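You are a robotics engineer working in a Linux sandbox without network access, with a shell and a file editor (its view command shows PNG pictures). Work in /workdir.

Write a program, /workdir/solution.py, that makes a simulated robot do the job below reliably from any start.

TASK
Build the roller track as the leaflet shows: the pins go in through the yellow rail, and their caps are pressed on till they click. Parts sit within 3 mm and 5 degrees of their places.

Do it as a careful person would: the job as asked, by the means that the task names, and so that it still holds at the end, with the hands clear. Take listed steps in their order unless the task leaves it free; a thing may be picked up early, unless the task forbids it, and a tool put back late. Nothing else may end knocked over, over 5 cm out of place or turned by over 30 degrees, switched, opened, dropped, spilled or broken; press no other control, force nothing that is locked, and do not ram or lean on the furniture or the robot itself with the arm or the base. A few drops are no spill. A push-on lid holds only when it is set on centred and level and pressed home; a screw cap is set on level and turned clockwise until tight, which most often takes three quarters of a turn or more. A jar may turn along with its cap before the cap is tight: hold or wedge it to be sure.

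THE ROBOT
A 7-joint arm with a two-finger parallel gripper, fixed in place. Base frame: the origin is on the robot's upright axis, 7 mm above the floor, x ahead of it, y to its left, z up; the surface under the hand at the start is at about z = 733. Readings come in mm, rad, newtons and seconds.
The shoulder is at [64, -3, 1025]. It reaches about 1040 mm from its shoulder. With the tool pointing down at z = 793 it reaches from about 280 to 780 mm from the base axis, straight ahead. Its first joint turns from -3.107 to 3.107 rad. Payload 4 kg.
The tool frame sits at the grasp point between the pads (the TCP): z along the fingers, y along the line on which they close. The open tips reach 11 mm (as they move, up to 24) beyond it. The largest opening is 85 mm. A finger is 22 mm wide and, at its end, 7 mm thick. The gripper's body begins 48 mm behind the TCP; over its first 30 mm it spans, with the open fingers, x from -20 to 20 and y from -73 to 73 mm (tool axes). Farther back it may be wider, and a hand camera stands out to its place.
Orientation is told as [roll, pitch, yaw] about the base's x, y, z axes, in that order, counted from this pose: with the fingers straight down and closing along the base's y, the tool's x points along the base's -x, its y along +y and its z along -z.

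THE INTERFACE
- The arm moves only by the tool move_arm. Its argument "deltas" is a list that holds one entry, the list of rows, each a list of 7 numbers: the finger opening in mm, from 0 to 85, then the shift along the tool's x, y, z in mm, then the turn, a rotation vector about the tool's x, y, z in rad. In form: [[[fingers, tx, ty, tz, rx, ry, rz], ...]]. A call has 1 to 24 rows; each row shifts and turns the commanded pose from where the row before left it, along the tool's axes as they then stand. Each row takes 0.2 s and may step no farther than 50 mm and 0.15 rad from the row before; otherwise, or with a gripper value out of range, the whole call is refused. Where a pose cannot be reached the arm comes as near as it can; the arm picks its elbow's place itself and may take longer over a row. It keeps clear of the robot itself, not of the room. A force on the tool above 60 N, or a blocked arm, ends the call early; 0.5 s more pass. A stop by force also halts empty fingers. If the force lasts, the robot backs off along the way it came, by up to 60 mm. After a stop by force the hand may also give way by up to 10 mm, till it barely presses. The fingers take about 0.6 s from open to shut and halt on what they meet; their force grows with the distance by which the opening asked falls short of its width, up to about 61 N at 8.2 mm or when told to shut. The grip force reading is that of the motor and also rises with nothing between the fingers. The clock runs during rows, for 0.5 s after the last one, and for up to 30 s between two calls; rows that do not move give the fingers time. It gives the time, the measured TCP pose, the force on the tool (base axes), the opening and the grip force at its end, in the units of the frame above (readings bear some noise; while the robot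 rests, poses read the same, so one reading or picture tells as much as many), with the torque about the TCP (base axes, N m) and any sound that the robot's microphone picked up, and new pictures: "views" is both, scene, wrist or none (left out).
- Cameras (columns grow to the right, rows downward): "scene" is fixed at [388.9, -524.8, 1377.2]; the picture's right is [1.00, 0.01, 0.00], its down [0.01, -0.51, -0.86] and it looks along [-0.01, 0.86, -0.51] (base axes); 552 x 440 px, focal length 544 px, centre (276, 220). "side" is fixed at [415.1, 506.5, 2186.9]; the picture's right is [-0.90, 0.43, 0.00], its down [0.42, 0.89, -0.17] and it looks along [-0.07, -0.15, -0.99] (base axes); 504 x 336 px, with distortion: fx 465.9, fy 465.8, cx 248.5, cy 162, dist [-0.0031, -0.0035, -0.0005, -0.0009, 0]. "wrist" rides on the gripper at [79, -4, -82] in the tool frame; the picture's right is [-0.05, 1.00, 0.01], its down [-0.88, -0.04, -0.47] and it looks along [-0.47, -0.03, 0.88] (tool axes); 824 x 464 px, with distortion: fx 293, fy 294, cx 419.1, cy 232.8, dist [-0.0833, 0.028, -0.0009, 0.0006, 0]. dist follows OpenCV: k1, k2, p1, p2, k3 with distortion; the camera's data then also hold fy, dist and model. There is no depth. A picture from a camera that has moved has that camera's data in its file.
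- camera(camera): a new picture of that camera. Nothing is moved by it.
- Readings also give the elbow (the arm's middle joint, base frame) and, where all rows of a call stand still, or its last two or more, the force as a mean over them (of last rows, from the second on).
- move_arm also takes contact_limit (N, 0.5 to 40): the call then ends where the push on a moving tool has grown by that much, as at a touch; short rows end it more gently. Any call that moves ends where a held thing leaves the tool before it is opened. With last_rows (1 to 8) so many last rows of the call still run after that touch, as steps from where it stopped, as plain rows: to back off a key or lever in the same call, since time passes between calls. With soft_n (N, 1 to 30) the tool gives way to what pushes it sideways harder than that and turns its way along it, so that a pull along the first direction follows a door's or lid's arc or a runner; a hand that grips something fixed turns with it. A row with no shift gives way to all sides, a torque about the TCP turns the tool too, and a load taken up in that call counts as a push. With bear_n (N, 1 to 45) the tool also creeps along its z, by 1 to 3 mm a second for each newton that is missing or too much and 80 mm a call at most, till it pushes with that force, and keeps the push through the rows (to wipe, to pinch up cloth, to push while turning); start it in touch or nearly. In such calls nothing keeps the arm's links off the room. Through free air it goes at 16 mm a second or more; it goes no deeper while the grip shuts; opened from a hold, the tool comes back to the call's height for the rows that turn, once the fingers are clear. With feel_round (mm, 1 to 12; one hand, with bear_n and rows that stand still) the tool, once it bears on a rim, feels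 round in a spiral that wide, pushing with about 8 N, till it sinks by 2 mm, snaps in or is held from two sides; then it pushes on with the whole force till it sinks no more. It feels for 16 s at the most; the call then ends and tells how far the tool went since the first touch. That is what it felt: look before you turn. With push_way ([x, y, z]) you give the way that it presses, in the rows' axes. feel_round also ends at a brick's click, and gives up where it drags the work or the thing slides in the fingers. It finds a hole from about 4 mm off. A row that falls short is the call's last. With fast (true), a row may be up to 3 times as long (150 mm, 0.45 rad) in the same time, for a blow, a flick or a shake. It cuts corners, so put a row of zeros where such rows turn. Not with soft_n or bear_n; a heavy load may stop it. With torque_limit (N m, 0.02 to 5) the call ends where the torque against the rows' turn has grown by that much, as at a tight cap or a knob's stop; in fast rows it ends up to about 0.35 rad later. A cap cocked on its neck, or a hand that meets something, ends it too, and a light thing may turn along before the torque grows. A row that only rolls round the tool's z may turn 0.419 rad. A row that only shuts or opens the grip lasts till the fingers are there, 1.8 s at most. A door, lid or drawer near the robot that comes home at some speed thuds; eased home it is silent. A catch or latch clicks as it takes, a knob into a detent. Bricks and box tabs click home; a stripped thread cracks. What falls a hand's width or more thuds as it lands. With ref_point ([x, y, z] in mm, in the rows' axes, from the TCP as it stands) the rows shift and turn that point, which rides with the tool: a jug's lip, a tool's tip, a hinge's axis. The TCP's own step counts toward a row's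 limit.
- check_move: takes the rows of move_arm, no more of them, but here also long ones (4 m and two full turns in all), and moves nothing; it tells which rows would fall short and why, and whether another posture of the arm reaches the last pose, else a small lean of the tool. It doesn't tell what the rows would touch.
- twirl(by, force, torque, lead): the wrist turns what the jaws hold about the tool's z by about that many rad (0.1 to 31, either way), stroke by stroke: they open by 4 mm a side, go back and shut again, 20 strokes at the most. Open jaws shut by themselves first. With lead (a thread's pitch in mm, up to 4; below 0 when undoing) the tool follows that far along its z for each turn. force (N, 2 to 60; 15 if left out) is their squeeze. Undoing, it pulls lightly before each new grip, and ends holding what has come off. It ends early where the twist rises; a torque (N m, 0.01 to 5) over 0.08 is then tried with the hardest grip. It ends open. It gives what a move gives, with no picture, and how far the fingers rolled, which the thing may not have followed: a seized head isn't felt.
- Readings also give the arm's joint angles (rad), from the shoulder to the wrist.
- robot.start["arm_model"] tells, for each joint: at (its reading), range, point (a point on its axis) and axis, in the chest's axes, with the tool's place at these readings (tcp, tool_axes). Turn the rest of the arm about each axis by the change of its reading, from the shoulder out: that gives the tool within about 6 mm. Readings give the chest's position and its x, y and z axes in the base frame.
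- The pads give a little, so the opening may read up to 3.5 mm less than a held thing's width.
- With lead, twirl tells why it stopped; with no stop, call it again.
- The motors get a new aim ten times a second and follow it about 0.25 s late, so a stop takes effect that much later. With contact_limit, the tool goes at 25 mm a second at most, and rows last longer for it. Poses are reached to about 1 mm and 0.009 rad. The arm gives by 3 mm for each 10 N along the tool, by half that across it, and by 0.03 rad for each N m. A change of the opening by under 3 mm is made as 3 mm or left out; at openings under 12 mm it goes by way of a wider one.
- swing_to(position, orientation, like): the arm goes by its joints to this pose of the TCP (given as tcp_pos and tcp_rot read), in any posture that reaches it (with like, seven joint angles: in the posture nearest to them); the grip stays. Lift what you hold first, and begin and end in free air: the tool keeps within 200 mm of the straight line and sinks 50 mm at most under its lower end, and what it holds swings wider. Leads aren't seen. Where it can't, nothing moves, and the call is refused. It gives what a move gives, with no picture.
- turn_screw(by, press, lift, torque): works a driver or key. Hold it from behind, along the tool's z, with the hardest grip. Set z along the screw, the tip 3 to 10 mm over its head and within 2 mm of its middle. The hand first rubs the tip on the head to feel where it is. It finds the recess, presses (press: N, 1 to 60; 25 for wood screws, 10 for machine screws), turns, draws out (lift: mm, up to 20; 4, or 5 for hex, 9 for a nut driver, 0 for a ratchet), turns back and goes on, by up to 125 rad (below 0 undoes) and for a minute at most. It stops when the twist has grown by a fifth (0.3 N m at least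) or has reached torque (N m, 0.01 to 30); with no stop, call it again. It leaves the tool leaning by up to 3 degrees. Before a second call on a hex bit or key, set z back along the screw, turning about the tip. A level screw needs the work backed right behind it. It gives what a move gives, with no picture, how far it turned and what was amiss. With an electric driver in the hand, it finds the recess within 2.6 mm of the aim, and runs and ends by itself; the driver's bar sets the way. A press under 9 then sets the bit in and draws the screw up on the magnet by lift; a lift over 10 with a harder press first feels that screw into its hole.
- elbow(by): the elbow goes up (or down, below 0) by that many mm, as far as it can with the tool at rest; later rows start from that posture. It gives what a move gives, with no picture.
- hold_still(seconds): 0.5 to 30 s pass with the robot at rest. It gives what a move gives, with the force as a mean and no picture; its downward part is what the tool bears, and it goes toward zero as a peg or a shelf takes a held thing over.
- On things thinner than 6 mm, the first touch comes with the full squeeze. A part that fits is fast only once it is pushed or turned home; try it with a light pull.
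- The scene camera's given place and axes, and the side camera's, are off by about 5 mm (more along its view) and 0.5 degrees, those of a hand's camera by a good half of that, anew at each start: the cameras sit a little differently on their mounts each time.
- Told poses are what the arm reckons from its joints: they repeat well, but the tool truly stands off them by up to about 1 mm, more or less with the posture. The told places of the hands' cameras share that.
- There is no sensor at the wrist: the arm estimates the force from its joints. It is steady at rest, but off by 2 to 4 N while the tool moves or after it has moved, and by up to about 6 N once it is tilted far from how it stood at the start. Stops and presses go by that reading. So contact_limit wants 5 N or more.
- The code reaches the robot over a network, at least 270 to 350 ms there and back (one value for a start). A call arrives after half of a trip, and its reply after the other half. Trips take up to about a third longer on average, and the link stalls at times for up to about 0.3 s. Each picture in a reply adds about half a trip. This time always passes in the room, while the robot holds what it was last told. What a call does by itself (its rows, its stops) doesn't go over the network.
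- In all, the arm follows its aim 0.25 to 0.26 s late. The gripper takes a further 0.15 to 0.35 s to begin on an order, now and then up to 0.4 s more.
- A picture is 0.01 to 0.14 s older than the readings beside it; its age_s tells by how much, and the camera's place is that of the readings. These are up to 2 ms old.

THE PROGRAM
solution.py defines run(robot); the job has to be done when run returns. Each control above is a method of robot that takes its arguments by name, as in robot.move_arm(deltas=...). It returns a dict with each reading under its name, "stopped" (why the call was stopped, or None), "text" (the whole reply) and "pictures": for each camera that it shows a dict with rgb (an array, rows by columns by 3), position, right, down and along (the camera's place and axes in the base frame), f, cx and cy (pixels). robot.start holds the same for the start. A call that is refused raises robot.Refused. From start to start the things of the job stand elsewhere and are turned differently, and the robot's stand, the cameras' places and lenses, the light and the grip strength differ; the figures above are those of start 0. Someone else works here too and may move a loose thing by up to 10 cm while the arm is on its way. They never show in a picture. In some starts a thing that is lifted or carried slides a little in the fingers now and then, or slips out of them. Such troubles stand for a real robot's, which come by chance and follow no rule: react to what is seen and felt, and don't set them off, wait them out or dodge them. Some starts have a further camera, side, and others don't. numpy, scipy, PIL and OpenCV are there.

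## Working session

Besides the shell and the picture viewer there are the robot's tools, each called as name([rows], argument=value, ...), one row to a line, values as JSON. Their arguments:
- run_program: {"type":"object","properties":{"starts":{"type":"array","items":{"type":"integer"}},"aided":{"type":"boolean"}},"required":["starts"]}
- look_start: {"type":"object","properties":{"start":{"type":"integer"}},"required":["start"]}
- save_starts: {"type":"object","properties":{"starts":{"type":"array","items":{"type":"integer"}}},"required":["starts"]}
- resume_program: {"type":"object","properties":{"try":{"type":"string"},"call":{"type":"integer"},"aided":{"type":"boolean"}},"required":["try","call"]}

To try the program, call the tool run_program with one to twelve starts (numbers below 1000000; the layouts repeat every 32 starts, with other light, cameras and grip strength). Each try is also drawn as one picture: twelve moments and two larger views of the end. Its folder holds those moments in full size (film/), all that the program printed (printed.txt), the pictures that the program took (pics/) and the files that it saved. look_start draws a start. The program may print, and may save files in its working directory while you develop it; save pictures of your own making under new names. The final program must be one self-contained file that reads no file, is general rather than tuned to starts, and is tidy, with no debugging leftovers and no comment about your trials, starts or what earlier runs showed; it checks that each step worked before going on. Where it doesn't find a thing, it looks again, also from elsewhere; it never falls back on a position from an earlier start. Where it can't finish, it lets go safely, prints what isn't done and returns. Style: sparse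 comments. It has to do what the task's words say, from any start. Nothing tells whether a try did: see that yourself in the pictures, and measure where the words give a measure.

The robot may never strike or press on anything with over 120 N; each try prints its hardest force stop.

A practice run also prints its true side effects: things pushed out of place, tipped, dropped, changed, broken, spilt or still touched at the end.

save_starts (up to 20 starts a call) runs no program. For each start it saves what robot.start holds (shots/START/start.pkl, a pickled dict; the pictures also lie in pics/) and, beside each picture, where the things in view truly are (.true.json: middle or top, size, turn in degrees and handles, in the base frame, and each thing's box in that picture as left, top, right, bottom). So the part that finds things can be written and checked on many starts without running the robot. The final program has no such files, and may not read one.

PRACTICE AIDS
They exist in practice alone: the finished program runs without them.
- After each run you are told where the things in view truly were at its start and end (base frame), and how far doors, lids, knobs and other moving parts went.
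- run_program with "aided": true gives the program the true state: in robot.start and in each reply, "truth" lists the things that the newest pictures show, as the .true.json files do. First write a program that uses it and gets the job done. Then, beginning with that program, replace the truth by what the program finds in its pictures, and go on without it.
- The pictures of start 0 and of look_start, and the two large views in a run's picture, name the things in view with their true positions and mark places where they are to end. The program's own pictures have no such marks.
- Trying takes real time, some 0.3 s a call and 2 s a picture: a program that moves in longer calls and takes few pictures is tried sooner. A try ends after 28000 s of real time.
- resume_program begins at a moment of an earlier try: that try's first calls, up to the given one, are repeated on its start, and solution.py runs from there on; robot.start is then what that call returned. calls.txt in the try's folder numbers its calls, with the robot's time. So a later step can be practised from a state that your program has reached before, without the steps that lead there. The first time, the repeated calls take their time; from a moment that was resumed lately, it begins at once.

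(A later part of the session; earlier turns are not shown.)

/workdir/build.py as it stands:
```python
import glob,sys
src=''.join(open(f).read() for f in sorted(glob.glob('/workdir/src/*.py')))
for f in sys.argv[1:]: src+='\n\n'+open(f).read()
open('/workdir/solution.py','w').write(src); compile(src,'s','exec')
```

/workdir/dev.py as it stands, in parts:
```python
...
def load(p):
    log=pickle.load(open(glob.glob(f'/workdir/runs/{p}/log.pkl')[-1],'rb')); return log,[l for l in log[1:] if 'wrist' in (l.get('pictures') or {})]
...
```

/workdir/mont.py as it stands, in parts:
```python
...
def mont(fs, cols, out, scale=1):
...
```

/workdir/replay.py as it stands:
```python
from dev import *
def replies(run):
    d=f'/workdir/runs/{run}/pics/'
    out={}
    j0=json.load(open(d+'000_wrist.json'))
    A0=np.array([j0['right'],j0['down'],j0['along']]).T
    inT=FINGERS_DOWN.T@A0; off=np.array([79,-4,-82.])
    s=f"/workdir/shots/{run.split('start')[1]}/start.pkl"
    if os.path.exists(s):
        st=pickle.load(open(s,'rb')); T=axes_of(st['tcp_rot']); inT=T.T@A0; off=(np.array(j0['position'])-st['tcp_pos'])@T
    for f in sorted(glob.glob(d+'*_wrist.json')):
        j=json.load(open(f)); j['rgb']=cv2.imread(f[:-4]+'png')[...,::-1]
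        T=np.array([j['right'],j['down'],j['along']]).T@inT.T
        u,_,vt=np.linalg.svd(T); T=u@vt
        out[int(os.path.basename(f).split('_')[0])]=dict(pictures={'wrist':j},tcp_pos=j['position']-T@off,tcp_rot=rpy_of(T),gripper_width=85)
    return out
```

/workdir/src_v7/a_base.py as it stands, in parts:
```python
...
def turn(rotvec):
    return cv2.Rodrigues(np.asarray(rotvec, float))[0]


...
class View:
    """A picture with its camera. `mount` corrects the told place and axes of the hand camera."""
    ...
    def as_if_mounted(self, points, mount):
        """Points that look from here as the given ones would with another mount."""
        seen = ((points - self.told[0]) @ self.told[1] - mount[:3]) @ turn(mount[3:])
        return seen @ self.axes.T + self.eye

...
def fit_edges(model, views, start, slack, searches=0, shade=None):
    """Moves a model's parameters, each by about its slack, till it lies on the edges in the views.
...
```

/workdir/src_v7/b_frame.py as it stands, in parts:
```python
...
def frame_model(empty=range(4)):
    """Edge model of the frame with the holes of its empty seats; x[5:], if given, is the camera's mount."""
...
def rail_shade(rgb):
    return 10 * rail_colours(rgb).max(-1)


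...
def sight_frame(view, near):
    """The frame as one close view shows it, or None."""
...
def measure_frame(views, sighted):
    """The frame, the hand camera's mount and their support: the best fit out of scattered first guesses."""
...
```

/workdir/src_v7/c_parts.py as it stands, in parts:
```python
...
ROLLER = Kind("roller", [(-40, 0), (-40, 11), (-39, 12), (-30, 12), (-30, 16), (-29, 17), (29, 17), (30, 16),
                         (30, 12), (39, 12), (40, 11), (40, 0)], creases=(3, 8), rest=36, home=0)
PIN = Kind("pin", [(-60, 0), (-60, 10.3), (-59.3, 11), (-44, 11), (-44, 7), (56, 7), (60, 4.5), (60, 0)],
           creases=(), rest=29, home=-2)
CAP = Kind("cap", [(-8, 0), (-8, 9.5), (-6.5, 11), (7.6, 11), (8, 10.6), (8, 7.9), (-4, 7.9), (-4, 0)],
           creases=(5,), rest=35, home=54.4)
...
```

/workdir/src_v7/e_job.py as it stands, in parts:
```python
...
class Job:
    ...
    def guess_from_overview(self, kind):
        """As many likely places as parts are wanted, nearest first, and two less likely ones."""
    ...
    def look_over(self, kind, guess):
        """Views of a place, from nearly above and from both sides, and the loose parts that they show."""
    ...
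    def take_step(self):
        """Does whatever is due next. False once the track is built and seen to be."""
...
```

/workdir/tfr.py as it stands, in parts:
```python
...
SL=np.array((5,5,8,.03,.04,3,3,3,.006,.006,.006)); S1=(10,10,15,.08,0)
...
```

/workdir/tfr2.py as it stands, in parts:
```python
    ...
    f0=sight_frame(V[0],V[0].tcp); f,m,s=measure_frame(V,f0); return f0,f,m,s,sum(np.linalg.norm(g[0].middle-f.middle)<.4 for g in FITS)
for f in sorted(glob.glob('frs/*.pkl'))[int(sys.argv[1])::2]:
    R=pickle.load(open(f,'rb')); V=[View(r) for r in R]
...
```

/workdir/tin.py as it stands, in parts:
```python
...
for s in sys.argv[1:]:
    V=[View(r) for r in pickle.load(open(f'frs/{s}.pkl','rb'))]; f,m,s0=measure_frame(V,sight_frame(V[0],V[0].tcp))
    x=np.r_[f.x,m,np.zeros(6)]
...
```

```bash
cd /workdir && cat > t1015.py <<'EOF'
from tfr import *
log,RR=load('042_start375'); V=[View(r) for r in RR[:7]]; f,m,s=measure_frame(V,sight_frame(V[0],V[0].tcp))
R=pickle.load(open('frs/1015.pkl','rb')); rng=np.random.default_rng(0)
ims=[]
for r in R:
    v=View(r); best=None,0
    for k in range(25):
        x=np.r_[f.x,np.array([0,-2,3,0,0,-.005])+rng.normal(size=6)*SL[5:]*.6]
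        x,s=fit_edges(frame_model(),[v],x,np.r_[np.zeros(5),SL[5:]],1)
        for _ in range(6): x,s=fit_edges(frame_model(),[v],x,np.r_[np.zeros(5),SL[5:]*2])
        if s>best[1]: best=x,s
    x,s=best; print(x[5:8],x[8:]*1000,round(s,2))
    ims.append(np.uint8(np.dstack([rail_shade(v.rgb)*25]*3))[100:380,180:640])
mont(ims,3,'v/a.png',.8)
V=[View(r) for r in R]
x=np.r_[f.x,0,-2,3,0,0,-.005]
for _ in range(8): x,s=fit_edges(frame_model(),V,x,SL); print(x[:8],x[8:]*1000,s)
EOF
python3 t1015.py
```

```text
[-0.05 -3.95  2.69] [-4.03 -3.39 -5.66] 0.91
[-0.17 -4.6   2.62] [-5.91 -2.51 -6.15] 0.97
[ 0.11 -4.05  1.05] [-6.24  1.33 -4.23] 0.95
[-2.14 -2.28  3.34] [-5.56  6.62 -5.59] 0.95
[ 1.6  -0.55  3.27] [ 7.71  4.07 -1.67] 0.92
[ 1.07 -0.39  2.76] [ 7.77  4.62 -3.68] 0.91
[ 1.8  -1.76  4.59] [6.02 5.16 0.69] 0.93
[492.2  432.31 783.17   0.84   0.98  -1.12  -3.82   4.67] [ -3.87   5.68 -13.33] 0.7274744
[492.26 432.46 782.91   0.84   0.98  -1.33  -4.19   4.88] [ -4.85   6.69 -15.95] 0.73221725
[492.25 432.48 782.94   0.84   0.98  -1.37  -4.24   4.84] [ -5.1    6.88 -16.5 ] 0.7294062
[492.26 432.49 782.94   0.84   0.98  -1.4   -4.26   4.84] [ -5.16   7.01 -16.64] 0.72666776
[492.26 432.49 782.9    0.84   0.98  -1.43  -4.25   4.9 ] [ -5.07   7.13 -16.66] 0.73011464
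[492.25 432.48 782.93   0.84   0.98  -1.41  -4.22   4.86] [ -4.99   7.05 -16.54] 0.73180145
[492.26 432.49 782.9    0.84   0.98  -1.41  -4.25   4.9 ] [ -5.1    7.05 -16.61] 0.7322221
[492.27 432.49 782.87   0.84   0.98  -1.4   -4.27   4.91] [ -5.13   7.03 -16.64] 0.7272957
```

save_starts(starts=[1015])

```text
shots/1015: start.pkl, pics/000_scene.true.json, pics/000_wrist.true.json, pics/000_side.true.json
```

```bash
cd /workdir && cat > ttilt.py <<'EOF'
from tfr import *
def tilt_model():
    base=frame_model()
    def model(x,view,full):
        out=base(x[:5],view,full); P=out[0] if full else out
        P=view.as_if_mounted((P-x[:3])@turn(np.r_[x[11:13],0]).T+x[:3],x[5:11])
        return (P,*out[1:]) if full else P
    return model
for d in sorted(glob.glob('runs/04[234]_*'))[int(sys.argv[1])::2]:
    s=d.split('start')[1]
    if not os.path.exists(f'frs/{s}.pkl'):
        R=replies(d.split('/')[1]); pickle.dump([R[k] for k in sorted(R)[1:8]],open(f'frs/{s}.pkl','wb'))
time.sleep(15)
out=[]
for p in sorted(glob.glob('frs/*.pkl'))[int(sys.argv[1])::2]:
    V=[View(r) for r in pickle.load(open(p,'rb'))]; f,m,s0=measure_frame(V,sight_frame(V[0],V[0].tcp))
    x0=x=np.r_[f.x,m,0,0]
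    for _ in range(4): x,s1=fit_edges(tilt_model(),V,x,np.r_[SL,.005,.005])
    out.append(np.r_[int(p[4:-4]),s0,s1,x[11:]*1000,(x-x0)[[0,1,2,5,6,7]],x])
np.save(f'/tmp/tilt{sys.argv[1]}.npy',out)
EOF
(OMP_NUM_THREADS=1 python3 ttilt.py 0 > /tmp/o0 2>&1 &  OMP_NUM_THREADS=1 python3 ttilt.py 1 > /tmp/o1 2>&1; wait); cat /tmp/o0 /tmp/o1; python3 - <<'EOF'
import numpy as np,pickle
np.set_printoptions(suppress=True,precision=2,linewidth=200)
o=np.vstack([np.load(f'/tmp/tilt{k}.npy') for k in (0,1)]); np.save('/workdir/tilts.npy',o); o=o[:,:11]; t=np.hypot(*o[:,3:5].T)
print(len(o),o.mean(0),o.std(0),sep='\n'); print(o[np.argsort(-t)[:10]]); print(np.sort(o[:,2])[:5])
st=pickle.load(open('/workdir/shots/1015/start.pkl','rb')); print(st['chest axes'],st['chest position'])
EOF
```

```text
135
[339.61   0.91   0.91  -0.32  -0.26   0.    -0.     0.01   0.     0.03  -0.01]
[298.32   0.03   0.03   1.4    1.42   0.02   0.02   0.1    0.07   0.1    0.12]
[[1015.      0.74    0.75    6.41    3.17   -0.07   -0.06    0.9    -0.22    0.98   -1.19]
 [ 371.      0.81    0.81   -5.15    3.81   -0.13   -0.11   -0.25   -0.39    0.24    0.39]
 [1014.      0.9     0.92    2.1    -5.56    0.03   -0.02   -0.04   -0.14   -0.02    0.03]
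 [ 177.      0.83    0.84   -4.9    -1.01    0.02   -0.03   -0.04   -0.16    0.05   -0.01]
 [ 357.      0.82    0.84   -0.19    4.3     0.01   -0.     -0.25    0.19    0.08    0.27]
 [ 335.      0.83    0.82   -1.38   -3.91    0.     -0.03    0.29    0.1     0.24   -0.24]
 [ 368.      0.87    0.88   -3.49    2.03    0.07    0.     -0.09    0.17   -0.1    -0.02]
 [ 136.      0.9     0.89   -2.42   -3.15    0.02   -0.04   -0.07    0.08   -0.05   -0.14]
 [1013.      0.84    0.85   -3.47    1.85    0.02   -0.03   -0.15    0.22    0.03    0.14]
 [ 280.      0.82    0.83   -1.05   -3.61   -0.03   -0.06    0.07    0.02    0.06   -0.04]]
[0.75 0.81 0.82 0.83 0.84]
[[1.0, -0.0001, 0.0], [0.0001, 1.0, 0.0], [0.0, 0.0, 1.0]] [0.0, 0.1, 1024.8]
```

```bash
cd /workdir && cat > onlyframe.py <<'EOF'
def run(robot):
    job=Job(robot)
    for _ in range(3): job.take_step()
    for kind in (CAP,PIN,ROLLER):
        for g in job.guess_from_overview(kind)[:2]: job.look_over(kind,g)
EOF
python3 build.py onlyframe.py logger.py; python3 -c "
import pickle; print(pickle.load(open('shots/1015/start.pkl','rb'))['arm_model'])"
```

```text
{'at': [0.90303, 0.27088, -0.01379, 1.4961, -0.00349, 1.37218, 2.22093], 'range': [[-3.05433, 3.05433], [-2.19911, 2.19911], [-3.05433, 3.05433], [0.03491, 2.53073], [-3.05433, 3.05433], [-2.04204, 2.04204], [-3.05433, 3.05433]], 'point': [[60.0, 0.0, -128.4], [64.2, -3.3, 0.0], [104.1, 36.9, 202.7], [133.9, 85.0, 405.4], [253.2, 251.2, 364.8], [316.2, 333.8, 344.2], [315.4, 334.9, 176.8]], 'axis': [[0.0, 0.0, 1.0], [-0.7852, 0.6193, 0.0], [-0.1657, -0.2101, -0.9635], [-0.7933, 0.6088, 0.0037], [-0.5966, -0.7785, 0.1949], [-0.7929, 0.6093, 0.007], [0.004, -0.0063, 1.0]], 'slides': [False, False, False, False, False, False, False], 'tcp': [314.9, 335.8, 34.7],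 'tool_axes': [[-1.0, 0.0051, 0.0041], [0.0051, 1.0, 0.0063], [-0.004, 0.0063, -1.0]]}
```

run_program(starts=[1015], aided=true)

```text
start 1015: the program ran to its end; ended at 151 s after 66 calls; force stops 0; side effects: none; picture: runs/046_start1015/film.png
truly, at the start (base frame, mm): roller middle [683.0, 328.0, 775.0], turned 52.0 degrees; axle pin middle [322.0, 742.0, 768.0], turned 119.0 degrees; roller middle [642.0, 282.0, 775.0], turned 48.0 degrees; axle pin middle [277.0, 717.0, 768.0], turned 119.0 degrees; roller middle [602.0, 237.0, 775.0], turned 48.0 degrees; axle pin middle [232.0, 692.0, 768.0], turned 119.0 degrees; roller middle [561.0, 191.0, 775.0], turned 51.0 degrees; axle pin middle [188.0, 667.0, 768.0], turned 119.0 degrees; axle cap middle [348.0, 529.0, 774.0], turned -59.0 degrees; axle cap middle [367.0, 572.0, 774.0], turned -114.0 degrees; axle cap middle [387.0, 615.0, 774.0], turned -114.0 degrees; axle cap middle [406.0, 658.0, 774.0], turned 1.0 degrees; cap board middle [377.0, 594.0, 754.0], turned -24.0 degrees; roller board middle [622.0, 260.0, 754.0], turned 138.0 degrees
truly, at the end (base frame, mm): roller middle [683.0, 328.0, 775.0], turned 52.0 degrees; axle pin middle [322.0, 742.0, 768.0], turned 119.0 degrees; roller middle [642.0, 282.0, 775.0], turned 48.0 degrees; axle pin middle [277.0, 717.0, 768.0], turned 119.0 degrees; roller middle [602.0, 237.0, 775.0], turned 48.0 degrees; axle pin middle [232.0, 692.0, 768.0], turned 119.0 degrees; roller middle [561.0, 191.0, 775.0], turned 51.0 degrees; axle pin middle [188.0, 667.0, 768.0], turned 119.0 degrees; axle cap middle [348.0, 529.0, 774.0], turned -59.0 degrees; axle cap middle [367.0, 572.0, 774.0], turned -114.0 degrees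; axle cap middle [387.0, 615.0, 774.0], turned -114.0 degrees; axle cap middle [406.0, 658.0, 774.0], turned 1.0 degrees; roller board middle [622.0, 260.0, 754.0], turned 138.0 degrees; leaflet middle [763.0, 531.0, 879.0], turned -51.0 degrees; cap board middle [377.0, 594.0, 754.0], turned -24.0 degrees
calls 67 pics 34 time 151.0 cpu 38
```

```bash
cd /workdir && ls && wc -l src/*.py && cat runs/046_start1015/notes.txt | head -60
```

```text
aimerr.py
body.py
build.py
cal.pkl
camlib.py
common0.py
dev.py
dropper.py
ed.py
final.py
final_v1.py
final_v2.py
frs
holds.py
joints.py
lf.py
lib0.py
logger.py
m1.py
m2.py
m3.py
m4.py
m5.py
m6.py
m7.py
mkfr.py
mont.py
mouth.pkl
moved.py
o1.txt
onlyframe.py
patches.pkl
paths.py
pics
pv.py
replay.py
resume.py
rs.sh
runs
shots
show.py
solution.py
spot.pkl
src
src_v1
src_v2
src_v4
src_v5
src_v6
src_v7
start0
state.py
summ.py
t1.py
t10.py
t1015.py
t11.py
t12.py
t13.py
t14.py
t15.py
t16.py
t17.py
t2.py
t3.py
t371.py
t372.py
t4.py
t5.py
t6.py
t7.py
t8.py
t9.py
tfr.py
tfr2.py
tfr3.py
tfr4.py
tilts.npy
tin.py
ttilt.py
v
widths.py
x1.py
x2.py
x3.py
x4.py
  217 src/a_base.py
  167 src/b_frame.py
  239 src/c_parts.py
   52 src/c_tall.py
  163 src/d_arm.py
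  735 src/e_job.py
 1573 total
#17 frame [492.3 432.3 783.1 0.84 0.98 -1.2 -4.1 4.4 -0.00 0.01 -0.02] 0.71
#29 guesses cap ((0.44 [349.0 533.5]) (0.42 [365.0 577.5]) (0.39 [385.0 621.5]) (0.42 [403.0 663.5]) (0.15 [359.8 683.6]))
#35 seen cap [349.0 533.5 772.3] (<349,529,771.8 y337 s-0 @0.68 err[0.65 0.64 -2.2]> <368,573,771.8 y337 s-0 @0.73 err[0.26 0.93 -2.2]> <387,616,772.6 y155 s-0 @0.69 err[0.46 -0.62 -1.4]>)
#41 seen cap [365.0 577.5 772.3] (<370,571,768.1 y336 s8 @0.64 err[3.3 0.03 -5.9]> <387,616,771.7 y338 s1 @0.69 err[0.02 0.85 -2.3]> <350,529,771.1 y339 s-0 @0.65 err[1.7 0.58 -2.9]>)
#41 guesses pin ((0.20 [187.4 665.8]) (0.23 [229.6 692.2]) (0.25 [273.6 718.2]) (0.25 [321.4 743.8]) (0.14 [590.5 575.5]))
#48    id 0.21 <189,668,767.2 y300 s-1 @0.61 err[-0.32 1.8 -0.83]> True
#48 seen pin [187.4 665.8 766.4] (<189,668,767.2 y300 s-1 @0.61 err[-0.32 1.8 -0.83]> <233,695,765.9 y300 s-0 @0.72 err[-1.8 2.4 -2.1]> <277,721,765.8 y300 s-1 @0.72 err[-3.2 2.2 -2.2]>)
#54 seen pin [229.6 692.2 766.4] (<234,694,765.2 y300 s-1 @0.65 err[-0.84 2.8 -2.8]> <190,669,766.0 y300 s-1 @0.77 err[-0.43 2.4 -2.0]> <279,720,765.0 y300 s-0 @0.72 err[-1.8 2.8 -3.0]>)
#54 guesses roller ((0.26 [569.4 194.5]) (0.23 [609.4 240.5]) (0.25 [680.4 331.8]) (0.23 [389.4 666.5]) (0.21 [647.4 284.5]) (0.19 [377.4 620.5]))
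#60    id 0.24 <562,192,772.6 y139 s0 @0.61 err[0.10 -1.8 -2.4]> True
#60 seen roller [569.4 194.5 773.3] (<562,192,772.6 y139 s0 @0.61 err[0.10 -1.8 -2.4]> <602,239,772.8 y139 s0 @0.62 err[0.81 -1.4 -2.2]> <643,285,773.0 y139 s0 @0.71 err[1.4 -2.7 -2.0]>)
#66    id 0.21 <604,237,772.6 y139 s0 @0.62 err[-1.1 -1.2 -2.4]> True
#66    id 0.24 <563,191,771.9 y139 s0 @0.61 err[-1.8 -1.5 -3.1]> True
#66 seen roller [609.4 240.5 773.3] (<604,237,772.6 y139 s0 @0.62 err[-1.1 -1.2 -2.4]> <644,283,772.6 y319 s-0 @0.64 err[0.33 2.1 -2.4]> <563,191,771.9 y139 s0 @0.61 err[-1.8 -1.5 -3.1]>)
```

```bash
cd /workdir && cat src/a_base.py src/b_frame.py
```

```text
"""Builds the roller track: rollers into the cradles, pins through the yellow rail, caps on."""
import re
from itertools import combinations, product

import cv2
import numpy as np
from scipy import ndimage
from scipy.spatial.transform import Rotation

UP = np.array([0.0, 0.0, 1.0])
FINGERS_DOWN = np.diag([-1.0, 1.0, -1.0])
TOLD_TABLE = 733.0
rad = np.radians


# ---------------------------------------------------------------- geometry

def unit(v):
    v = np.asarray(v, float)
    return v / np.maximum(np.linalg.norm(v, axis=-1, keepdims=True), 1e-9)


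def turn(rotvec):
    return cv2.Rodrigues(np.asarray(rotvec, float))[0]


def level(yaw):
    return np.array([np.cos(yaw), np.sin(yaw), 0.0])


def sloping(yaw, slope):
    return level(yaw) * np.cos(slope) + UP * np.sin(slope)


def heading(v):
    return np.arctan2(v[1], v[0])


def angle_between(a, b):
    return np.arccos(np.clip(unit(a) @ unit(b), -1, 1))


def axes_of(rpy):
    return Rotation.from_euler("xyz", rpy).as_matrix() @ FINGERS_DOWN


def rpy_of(axes):
    return Rotation.from_matrix(axes @ FINGERS_DOWN).as_euler("xyz")


def tip_reach(opening):
    """How far the finger tips stand beyond the TCP; they swing on 57 mm links."""
    return 24.2 - 57 + np.sqrt(57 ** 2 - (opening / 2 - 5.5) ** 2)


def gripper_solids(opening):
    """Corner points of convex pieces that cover the gripper, in the tool frame."""
    tip, half = tip_reach(opening), opening / 2
    pieces = [
        [(11, half, tip), (11, half + 7.5, tip), (11, half, tip - 39), (11, half + 7.5, tip - 39)],
        [(8, half + 6, tip - 3), (8, half + 13, tip - 3), (8, half + 6, tip - 40), (8, half + 16, tip - 40)],
        [(14, half + 1, tip - 38), (20, half + 13, tip - 38), (20, half + 1, tip - 46),
         (20, 5, -76), (20, 20, -76)],
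        [(14, half + 10, tip - 42), (14, half + 32, tip - 42), (14, 54 + 0.5 * half, -60), (14, 20, -70)],
        [(24, 0, -54), (24, 24, -54), (38, 0, -68), (38, 38, -68)],
    ]
    return [np.array([(sx * x, sy * y, z) for x, y, z in piece for sx in (-1, 1)], float)
            for piece in pieces for sy in (-1, 1)]


# ---------------------------------------------------------------- pictures

class View:
    """A picture with its camera. `mount` corrects the told place and axes of the hand camera."""

    def __init__(self, reply, camera="wrist", mount=np.zeros(6)):
        pic = reply["pictures"][camera]
        self.rgb = cv2.GaussianBlur(np.asarray(pic["rgb"], np.float32), (0, 0), 0.6)
        self.focal = np.array([pic["f"], pic.get("fy", pic["f"])], float)
        self.centre = np.array([pic["cx"], pic["cy"]], float) - 0.5
        self.dist = np.array(pic.get("dist", np.zeros(5)), float)
        u, _, vt = np.linalg.svd(np.array([pic["right"], pic["down"], pic["along"]], float).T)
        self.told = np.array(pic["position"], float), u @ vt
        self.tcp, self.tool = np.array(reply["tcp_pos"], float), axes_of(reply["tcp_rot"])
        self.remount(mount)
        self.free = np.ones(self.rgb.shape[:2], np.uint8)
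        if camera == "wrist":
            for solid in gripper_solids(reply["gripper_width"]):
                self.hide(solid @ self.tool.T + self.tcp, 1 if mount.any() else 9)

    def remount(self, mount):
        self.eye = self.told[0] + self.told[1] @ mount[:3]
        self.axes = self.told[1] @ turn(mount[3:])

    def as_if_mounted(self, points, mount):
        """Points that look from here as the given ones would with another mount."""
        seen = ((points - self.told[0]) @ self.told[1] - mount[:3]) @ turn(mount[3:])
        return seen @ self.axes.T + self.eye

    def hide(self, points, margin=2):
        hull = cv2.convexHull(self.project(points).round().astype(np.int32))
        cv2.fillConvexPoly(self.free, hull, 0)
        cv2.polylines(self.free, [hull], True, 0, 2 * margin - 1)

    def project(self, points):
        q = (np.asarray(points, float) - self.eye) @ self.axes
        depth = np.maximum(q[..., 2], 0.3 * np.hypot(q[..., 0], q[..., 1]) + 1e-6)
        x, y = q[..., 0] / depth, q[..., 1] / depth
        k1, k2, p1, p2, k3 = self.dist
        r2 = np.minimum(x * x + y * y, 4.0)
        k = 1 + r2 * (k1 + r2 * (k2 + r2 * k3))
        return np.stack([x * k + 2 * p1 * x * y + p2 * (r2 + 2 * x * x),
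                         y * k + p1 * (r2 + 2 * y * y) + 2 * p2 * x * y], -1) * self.focal + self.centre

    def rays(self, uv):
        matrix = np.array([[self.focal[0], 0, self.centre[0]], [0, self.focal[1], self.centre[1]], [0, 0, 1]])
        flat = cv2.undistortPoints(np.asarray(uv, float).reshape(-1, 1, 2), matrix, self.dist).reshape(-1, 2)
        return unit(np.c_[flat, np.ones(len(flat))] @ self.axes.T)

    def sees(self, uv, border=3):
        h, w = self.free.shape
        x, y = uv[..., 0].round().astype(int), uv[..., 1].round().astype(int)
        inside = (x >= border) & (x < w - border) & (y >= border) & (y < h - border)
        return inside & (self.free[y.clip(0, h - 1), x.clip(0, w - 1)] > 0)

    def colour(self, uv):
        grid = np.asarray(uv, np.float32).reshape(len(uv), -1, 2)
        out = cv2.remap(self.rgb, grid, None, cv2.INTER_CUBIC, borderMode=cv2.BORDER_REPLICATE)
        return np.maximum(out, 0).reshape(*np.shape(uv)[:-1], 3)

    def plan(self, height, middle, half, cell):
        """The picture as a map of a level plane: colours, where it is seen, and the cells' places."""
        ticks = np.arange(-half, half + cell / 2, cell)
        x, y = np.meshgrid(middle[0] + ticks, middle[1] + ticks)
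        places = np.dstack([x, y, np.full_like(x, height)])
        uv = self.project(places)
        return self.colour(uv), self.sees(uv), places


class Outline:
    """A model's visible edge points at x: how they move with x, and the colours across each of them."""

    def __init__(self, model, views, x, units, reach):
        self.reach, self.offsets = reach, np.arange(-reach, reach + 0.1, 0.5)
        across = np.arange(-reach - 0.5, reach + 0.6, 0.5)[:, None]
        nudges = 1e-3 * np.diag(units)[units > 0]
        moves, strips = [np.zeros((0, len(nudges)))], [np.zeros((0, len(across), 3), np.float32)]
        for view in views:
            points, tangents, shown = model(x, view, True)
            uv = view.project(points)
            shown = shown & view.sees(uv)
            if shown.any():
                uv = uv[shown]
                normal = unit(view.project(points[shown] + 0.2 * tangents[shown]) - uv)[:, ::-1] * [1, -1]
                nudged = [model(x + nudge, view, False)[shown] for nudge in nudges]
                moves.append(((view.project(nudged) - uv) * normal).sum(2).T / 1e-3)
                strips.append(view.colour(uv[:, None] + normal[:, None] * across))
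        self.moves, self.strips = np.vstack(moves), np.vstack(strips)

    @staticmethod
    def change(strips):
        return np.linalg.norm(strips[:, 2:] - strips[:, :-2], axis=2)

    def contrast(self):
        return self.change(self.strips) / (0.6 * np.sqrt(self.strips.mean((1, 2)) + 15))[:, None]

    def search(self, strayed):
        """The step, out of many scattered ones, that puts most points on edges of brightness and of hue."""
        hue = np.log(self.strips + 15)
        slopes = self.contrast(), self.change(hue - hue.mean(2, keepdims=True)) / 0.04
        evidence = sum(share * (slope == ndimage.maximum_filter1d(slope, 7)) * slope ** 2 / (1 + slope ** 2)
                       for share, slope in zip((0.4, 0.6), slopes))
        random, rows, size = np.random.default_rng(0), np.arange(len(evidence)), (1200, len(strayed))
        best = np.zeros((1, len(strayed)))
        for spread, blur, keep in ((1, 4, 60), (0.35, 3, 30), (0.18, 2, 15), (0.08, 2, 1)):
            steps = np.vstack([best, np.resize(best, size) + spread * random.normal(size=size)])
            smooth = np.pad(2.5 * blur * ndimage.gaussian_filter1d(evidence, blur), ((0, 0), (1, 1)))
            columns = np.clip(2 * (steps @ self.moves.T + self.reach) + 1.5, 0, smooth.shape[1] - 1).astype(int)
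            merit = smooth[rows, columns].mean(1) - 0.003 * ((steps + strayed) ** 2).sum(1)
            best = steps[np.argsort(-merit)[:keep]]
        return best[0], merit.max()

    def refine(self, strayed, shade=None):
        """The step toward the nearest edges, and the share of the points that then lie on one."""
        slope = self.contrast() if shade is None else self.change(shade(self.strips)[..., None])
        before, here, after, offsets = slope[:, :-2], slope[:, 1:-1], slope[:, 2:], self.offsets[1:-1]
        merit = np.sqrt(here) * ((here >= before) & (here > after)) * np.exp(-0.8 * (offsets / self.reach) ** 2)
        best = np.arange(len(slope)), merit.argmax(1)
        a, b, c = before[best], here[best], after[best]
        offset = offsets[best[1]] + np.clip(0.25 * (c - a) / np.maximum(2 * b - a - c, 1e-6), -0.5, 0.5)
        trust = (merit[best] > 0) * b ** 2 / (1 + b ** 2)
        step = np.zeros(len(strayed))
        for width in np.linspace(0.7, 0.2, 5) * self.reach:
            weight = trust / (1 + ((self.moves @ step - offset) / width) ** 2) ** 2 / (0.4 * self.reach) ** 2
            weighted = self.moves.T * weight
            step = np.linalg.solve(weighted @ self.moves + np.eye(len(step)), weighted @ offset - strayed)
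        return step, np.mean(trust * (np.abs(self.moves @ step - offset) < 0.8))


def fit_edges(model, views, start, slack, searches=0, shade=None):
    """Moves a model's parameters, each by about its slack, till it lies on the edges in the views.

    It gets near by scattered searches or by the edges of shade(rgb). Also returns the share of edges found.
    """
    x, slack, support = np.array(start, float), np.array(slack, float), 0.0
    stages = [(40, Outline.search, ())] * searches
    if shade is not None:
        stages += [(reach, Outline.refine, (shade,)) for reach in (16, 14, 12, 9, 7, 5, 4)]
    stages += [(reach, Outline.refine, ()) for reach in (3, 2.5, 2, 2)]
    free = slack > 0
    for reach, method, extra in stages:
        outline = Outline(model, views, x, slack, reach)
        if len(outline.moves) < 15:
            return x, 0.0
        step, support = method(outline, (x - start)[free] / slack[free], *extra)
        x[free] += step * slack[free]
    return x, support


def tint(rgb, hues, least_saturation):
    """0 to 1: how well colours lie within a range of hues (degrees) and are saturated."""
    hsv = cv2.cvtColor(np.ascontiguousarray(rgb, np.float32), cv2.COLOR_RGB2HSV)
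    off = np.abs((hsv[..., 0] - np.mean(hues) + 180) % 360 - 180) - np.ptp(hues) / 2
    saturation = hsv[..., 1] * hsv[..., 2] / (hsv[..., 2] + 6)
    return np.clip(0.5 - off / 6, 0, 1) * np.clip(0.5 + (saturation - least_saturation) / 0.16, 0, 1)


def bars(yaw, cell, pieces):
    """A kernel of rectangles (along, across, length, width, weight), each averaging what it covers."""
    half = int(max(np.hypot(abs(u) + a / 2, abs(v) + b / 2) for u, v, a, b, _ in pieces) / cell) + 1
    x, y = np.meshgrid(*[np.arange(-half, half + 1) * cell] * 2)
    along, across = x * np.cos(yaw) + y * np.sin(yaw), y * np.cos(yaw) - x * np.sin(yaw)
    kernel = np.zeros(x.shape, np.float32)
    for u, v, length, width, weight in pieces:
        cover = (np.clip(0.5 + (length / 2 - np.abs(along - u)) / cell, 0, 1)
                 * np.clip(0.5 + (width / 2 - np.abs(across - v)) / cell, 0, 1))
        kernel += weight * cover / cover.sum()
    return kernel


def sweep(image, yaw, cell, pieces):
    return cv2.filter2D(image.astype(np.float32), -1, bars(yaw, cell, pieces), borderType=cv2.BORDER_CONSTANT)


# ---------------------------------------------------------------- the frame

class Frame:
    """Middle of the holes, heading and size. `along` follows the rails, `across` runs yellow to blue."""
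    PITCH, HALF_LENGTH, HALF_WIDTH, RAIL, TOP, BORE, HEIGHT = 56, 115, 46, 5, 12, 7.5, 46

    def __init__(self, x):
        self.x = np.array(x[:5], float)
        self.middle, self.yaw, self.scale = self.x[:3], x[3], x[4]
        self.along, self.across = level(self.yaw), level(self.yaw + np.pi / 2)
        self.axes = np.array([self.along, self.across, UP])
        self.table = x[2] - self.HEIGHT * self.scale

    def seat(self, index, across=0.0):
        return self.middle + self.scale * ((index - 1.5) * self.PITCH * self.along + across * self.across)

    def local(self, points):
        return (points - self.middle) @ self.axes.T / self.scale

    def world(self, points):
        return self.middle + self.scale * np.asarray(points, float) @ self.axes

    def hides(self, points, eye):
        """Which points lie behind a rail, or in the core of a seat."""
        points, eye = self.local(points), self.local(eye)
        u, v, z = np.abs(points.T)
        hidden = (u < self.HALF_LENGTH) & (v < self.HALF_WIDTH) & (np.hypot(u % self.PITCH - self.PITCH / 2, z) < 10)
        for v in np.outer([-1, 1], [self.HALF_WIDTH, self.HALF_WIDTH - self.RAIL]).ravel():
            share = (v - points[:, 1:2]) / (eye[1] - points[:, 1:2] + 1e-9)
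            u, _, z = (points + share * (eye - points)).T
            hidden |= (np.abs(share[:, 0] - 0.5) < 0.5) & (np.abs(u) < self.HALF_LENGTH) & (z < self.TOP + 1)
        return hidden

    def distance(self, points):
        """To the block that the finished track fills."""
        u, v, z = self.local(points).T
        return self.scale * np.max([abs(u) - self.HALF_LENGTH, abs(v) - self.HALF_WIDTH, z - 17], axis=0)

    def rail_distance(self, points):
        u, v, z = self.local(points).T
        outside = abs(v) - self.HALF_WIDTH
        return self.scale * np.max([abs(u) - self.HALF_LENGTH, outside, -outside - self.RAIL, z - self.TOP], axis=0)


def frame_outline():
    """Points on the rails' edges with their two faces' normals, and on the rims of the holes."""
    x, y, z = np.eye(3)
    lines, rims = [], []
    for side in (-1, 1):
        middle = side * (Frame.HALF_WIDTH - Frame.RAIL / 2)
        for face in (-1, 1):
            v = middle + face * Frame.RAIL / 2
            lines += [((u, v, Frame.TOP), z, face * y) for u in np.linspace(-113, 113, 40)]
            lines += [((end * Frame.HALF_LENGTH, v, h), end * x, face * y)
                      for end in (-1, 1) for h in np.linspace(10, -26, 12)]
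        lines += [((end * Frame.HALF_LENGTH, middle + v, Frame.TOP), z, end * x) for end in (-1, 1) for v in (-1, 1)]
        for u in (np.arange(4) - 1.5) * Frame.PITCH:
            for a in np.linspace(0, 2 * np.pi, 16, endpoint=False):
                rims += [((u + r * np.cos(a), middle + v, r * np.sin(a)), (-np.sin(a), 0, np.cos(a)), (u, middle, 0))
                         for v, r in HOLE_RINGS]
    return np.array(lines).transpose(1, 0, 2), np.array(rims).transpose(1, 0, 2)


HOLE_RINGS = [(-2.5, Frame.BORE + 1), (-1.5, Frame.BORE), (1.5, Frame.BORE), (2.5, Frame.BORE + 1)]
FRAME_LINES, FRAME_RIMS = frame_outline()


def frame_model(empty=range(4)):
    """Edge model of the frame with the holes of its empty seats; x[5:], if given, is the camera's mount."""
    (corners, face_a, face_b), (rims, round_rims, middles) = FRAME_LINES, FRAME_RIMS
    outline = np.vstack([corners, rims])

    def model(x, view, full):
        frame = Frame(x)
        points = frame.world(outline)
        if len(x) > 5:
            points = view.as_if_mounted(points, x[5:])
        if not full:
            return points
        eye = frame.local(view.eye)
        shown = (((eye - corners) * face_a).sum(1) > 0) != (((eye - corners) * face_b).sum(1) > 0)
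        rays = unit(rims - eye)
        clear = (np.abs(rays[:, 1]) > 0.42) & np.isin(np.round(middles[:, 0] / Frame.PITCH + 1.5), list(empty))
        for v, r in HOLE_RINGS:
            through = rims - middles + rays * ((middles - rims)[:, 1:2] + v) / (rays[:, 1:2] + 1e-9)
            clear &= np.hypot(through[:, 0], through[:, 2]) < r + 0.01
        return points, np.vstack([np.cross(face_a, face_b), round_rims]) @ frame.axes, np.r_[shown, clear]

    return model


def rail_colours(rgb):
    return np.stack([tint(rgb, (27, 72), 0.52), tint(rgb, (196, 255), 0.38)], -1)


def rail_shade(rgb):
    return 10 * rail_colours(rgb).max(-1)


def spot_frames(view, middle=(0, 0), half=900, least_score=0.4):
    """Guesses for a yellow and a blue wall side by side, best first."""
    cell, scale = 4.0, 0.96
    walls = np.ones(2)
    for height in (51, 41):
        rgb, seen, places = view.plan(TOLD_TABLE + height, middle, half, cell)
        walls = np.minimum(walls, cv2.dilate(rail_colours(rgb) * seen[..., None], np.ones((3, 3))))
    best, best_yaw = np.zeros(seen.shape), np.zeros(seen.shape)
    for yaw in rad(np.arange(0, 360, 5)):
        scores = [sweep(walls[..., k], yaw, cell, [(0, v, 225, 5, 1), (135, v, 25, 8, -0.3), (-135, v, 25, 8, -0.3),
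                                                   (0, -v, 225, 5, -0.5), (0, 3 * v, 225, 5, -0.5)])
                  for k, v in enumerate((-42, 42))]
        score = np.sqrt(np.maximum(scores[0], 0) * np.maximum(scores[1], 0))
        best_yaw[score > best] = yaw
        best = np.maximum(best, score)
    smooth = cv2.GaussianBlur(best, (0, 0), 1.5)
    peaks = np.argwhere((smooth == ndimage.maximum_filter(smooth, 41)) & (best > least_score))
    return [Frame(np.r_[places[i, j, :2], TOLD_TABLE + Frame.HEIGHT * scale, best_yaw[i, j], scale])
            for i, j in sorted(peaks, key=lambda peak: -best[tuple(peak)])[:2]]


def sight_frame(view, near):
    """The frame as one close view shows it, or None."""
    for guess in spot_frames(view, near, 300, 0.15):
        x, support = fit_edges(frame_model(), [view], guess.x, (10, 10, 15, 0.08, 0), 2)
        if support > 0.6 and abs(Frame(x).table - TOLD_TABLE) < 50:
            return Frame(x)
    return None


def measure_frame(views, sighted):
    """The frame, the hand camera's mount and their support: the best fit out of scattered first guesses."""
    model, fits = frame_model(), []
    slack = np.array([5, 5, 8, 0.03, 0.04, 3, 3, 3, 0.006, 0.006, 0.006])
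    for scatter in [np.zeros(11), *np.random.default_rng(0).normal(size=(15, 11))]:
        x = np.r_[sighted.x, np.zeros(6)] + np.r_[np.zeros(4), (scatter * slack)[4:]]
        x, _ = fit_edges(model, views[:1], x, np.r_[6, 6, 12, 0.02, np.zeros(7)], 1)
        for _ in range(2):
            x, support = fit_edges(model, views, x, slack, shade=rail_shade)
        fits.append((Frame(x), x[5:], support))
    return max(fits, key=lambda fit: fit[2])
```

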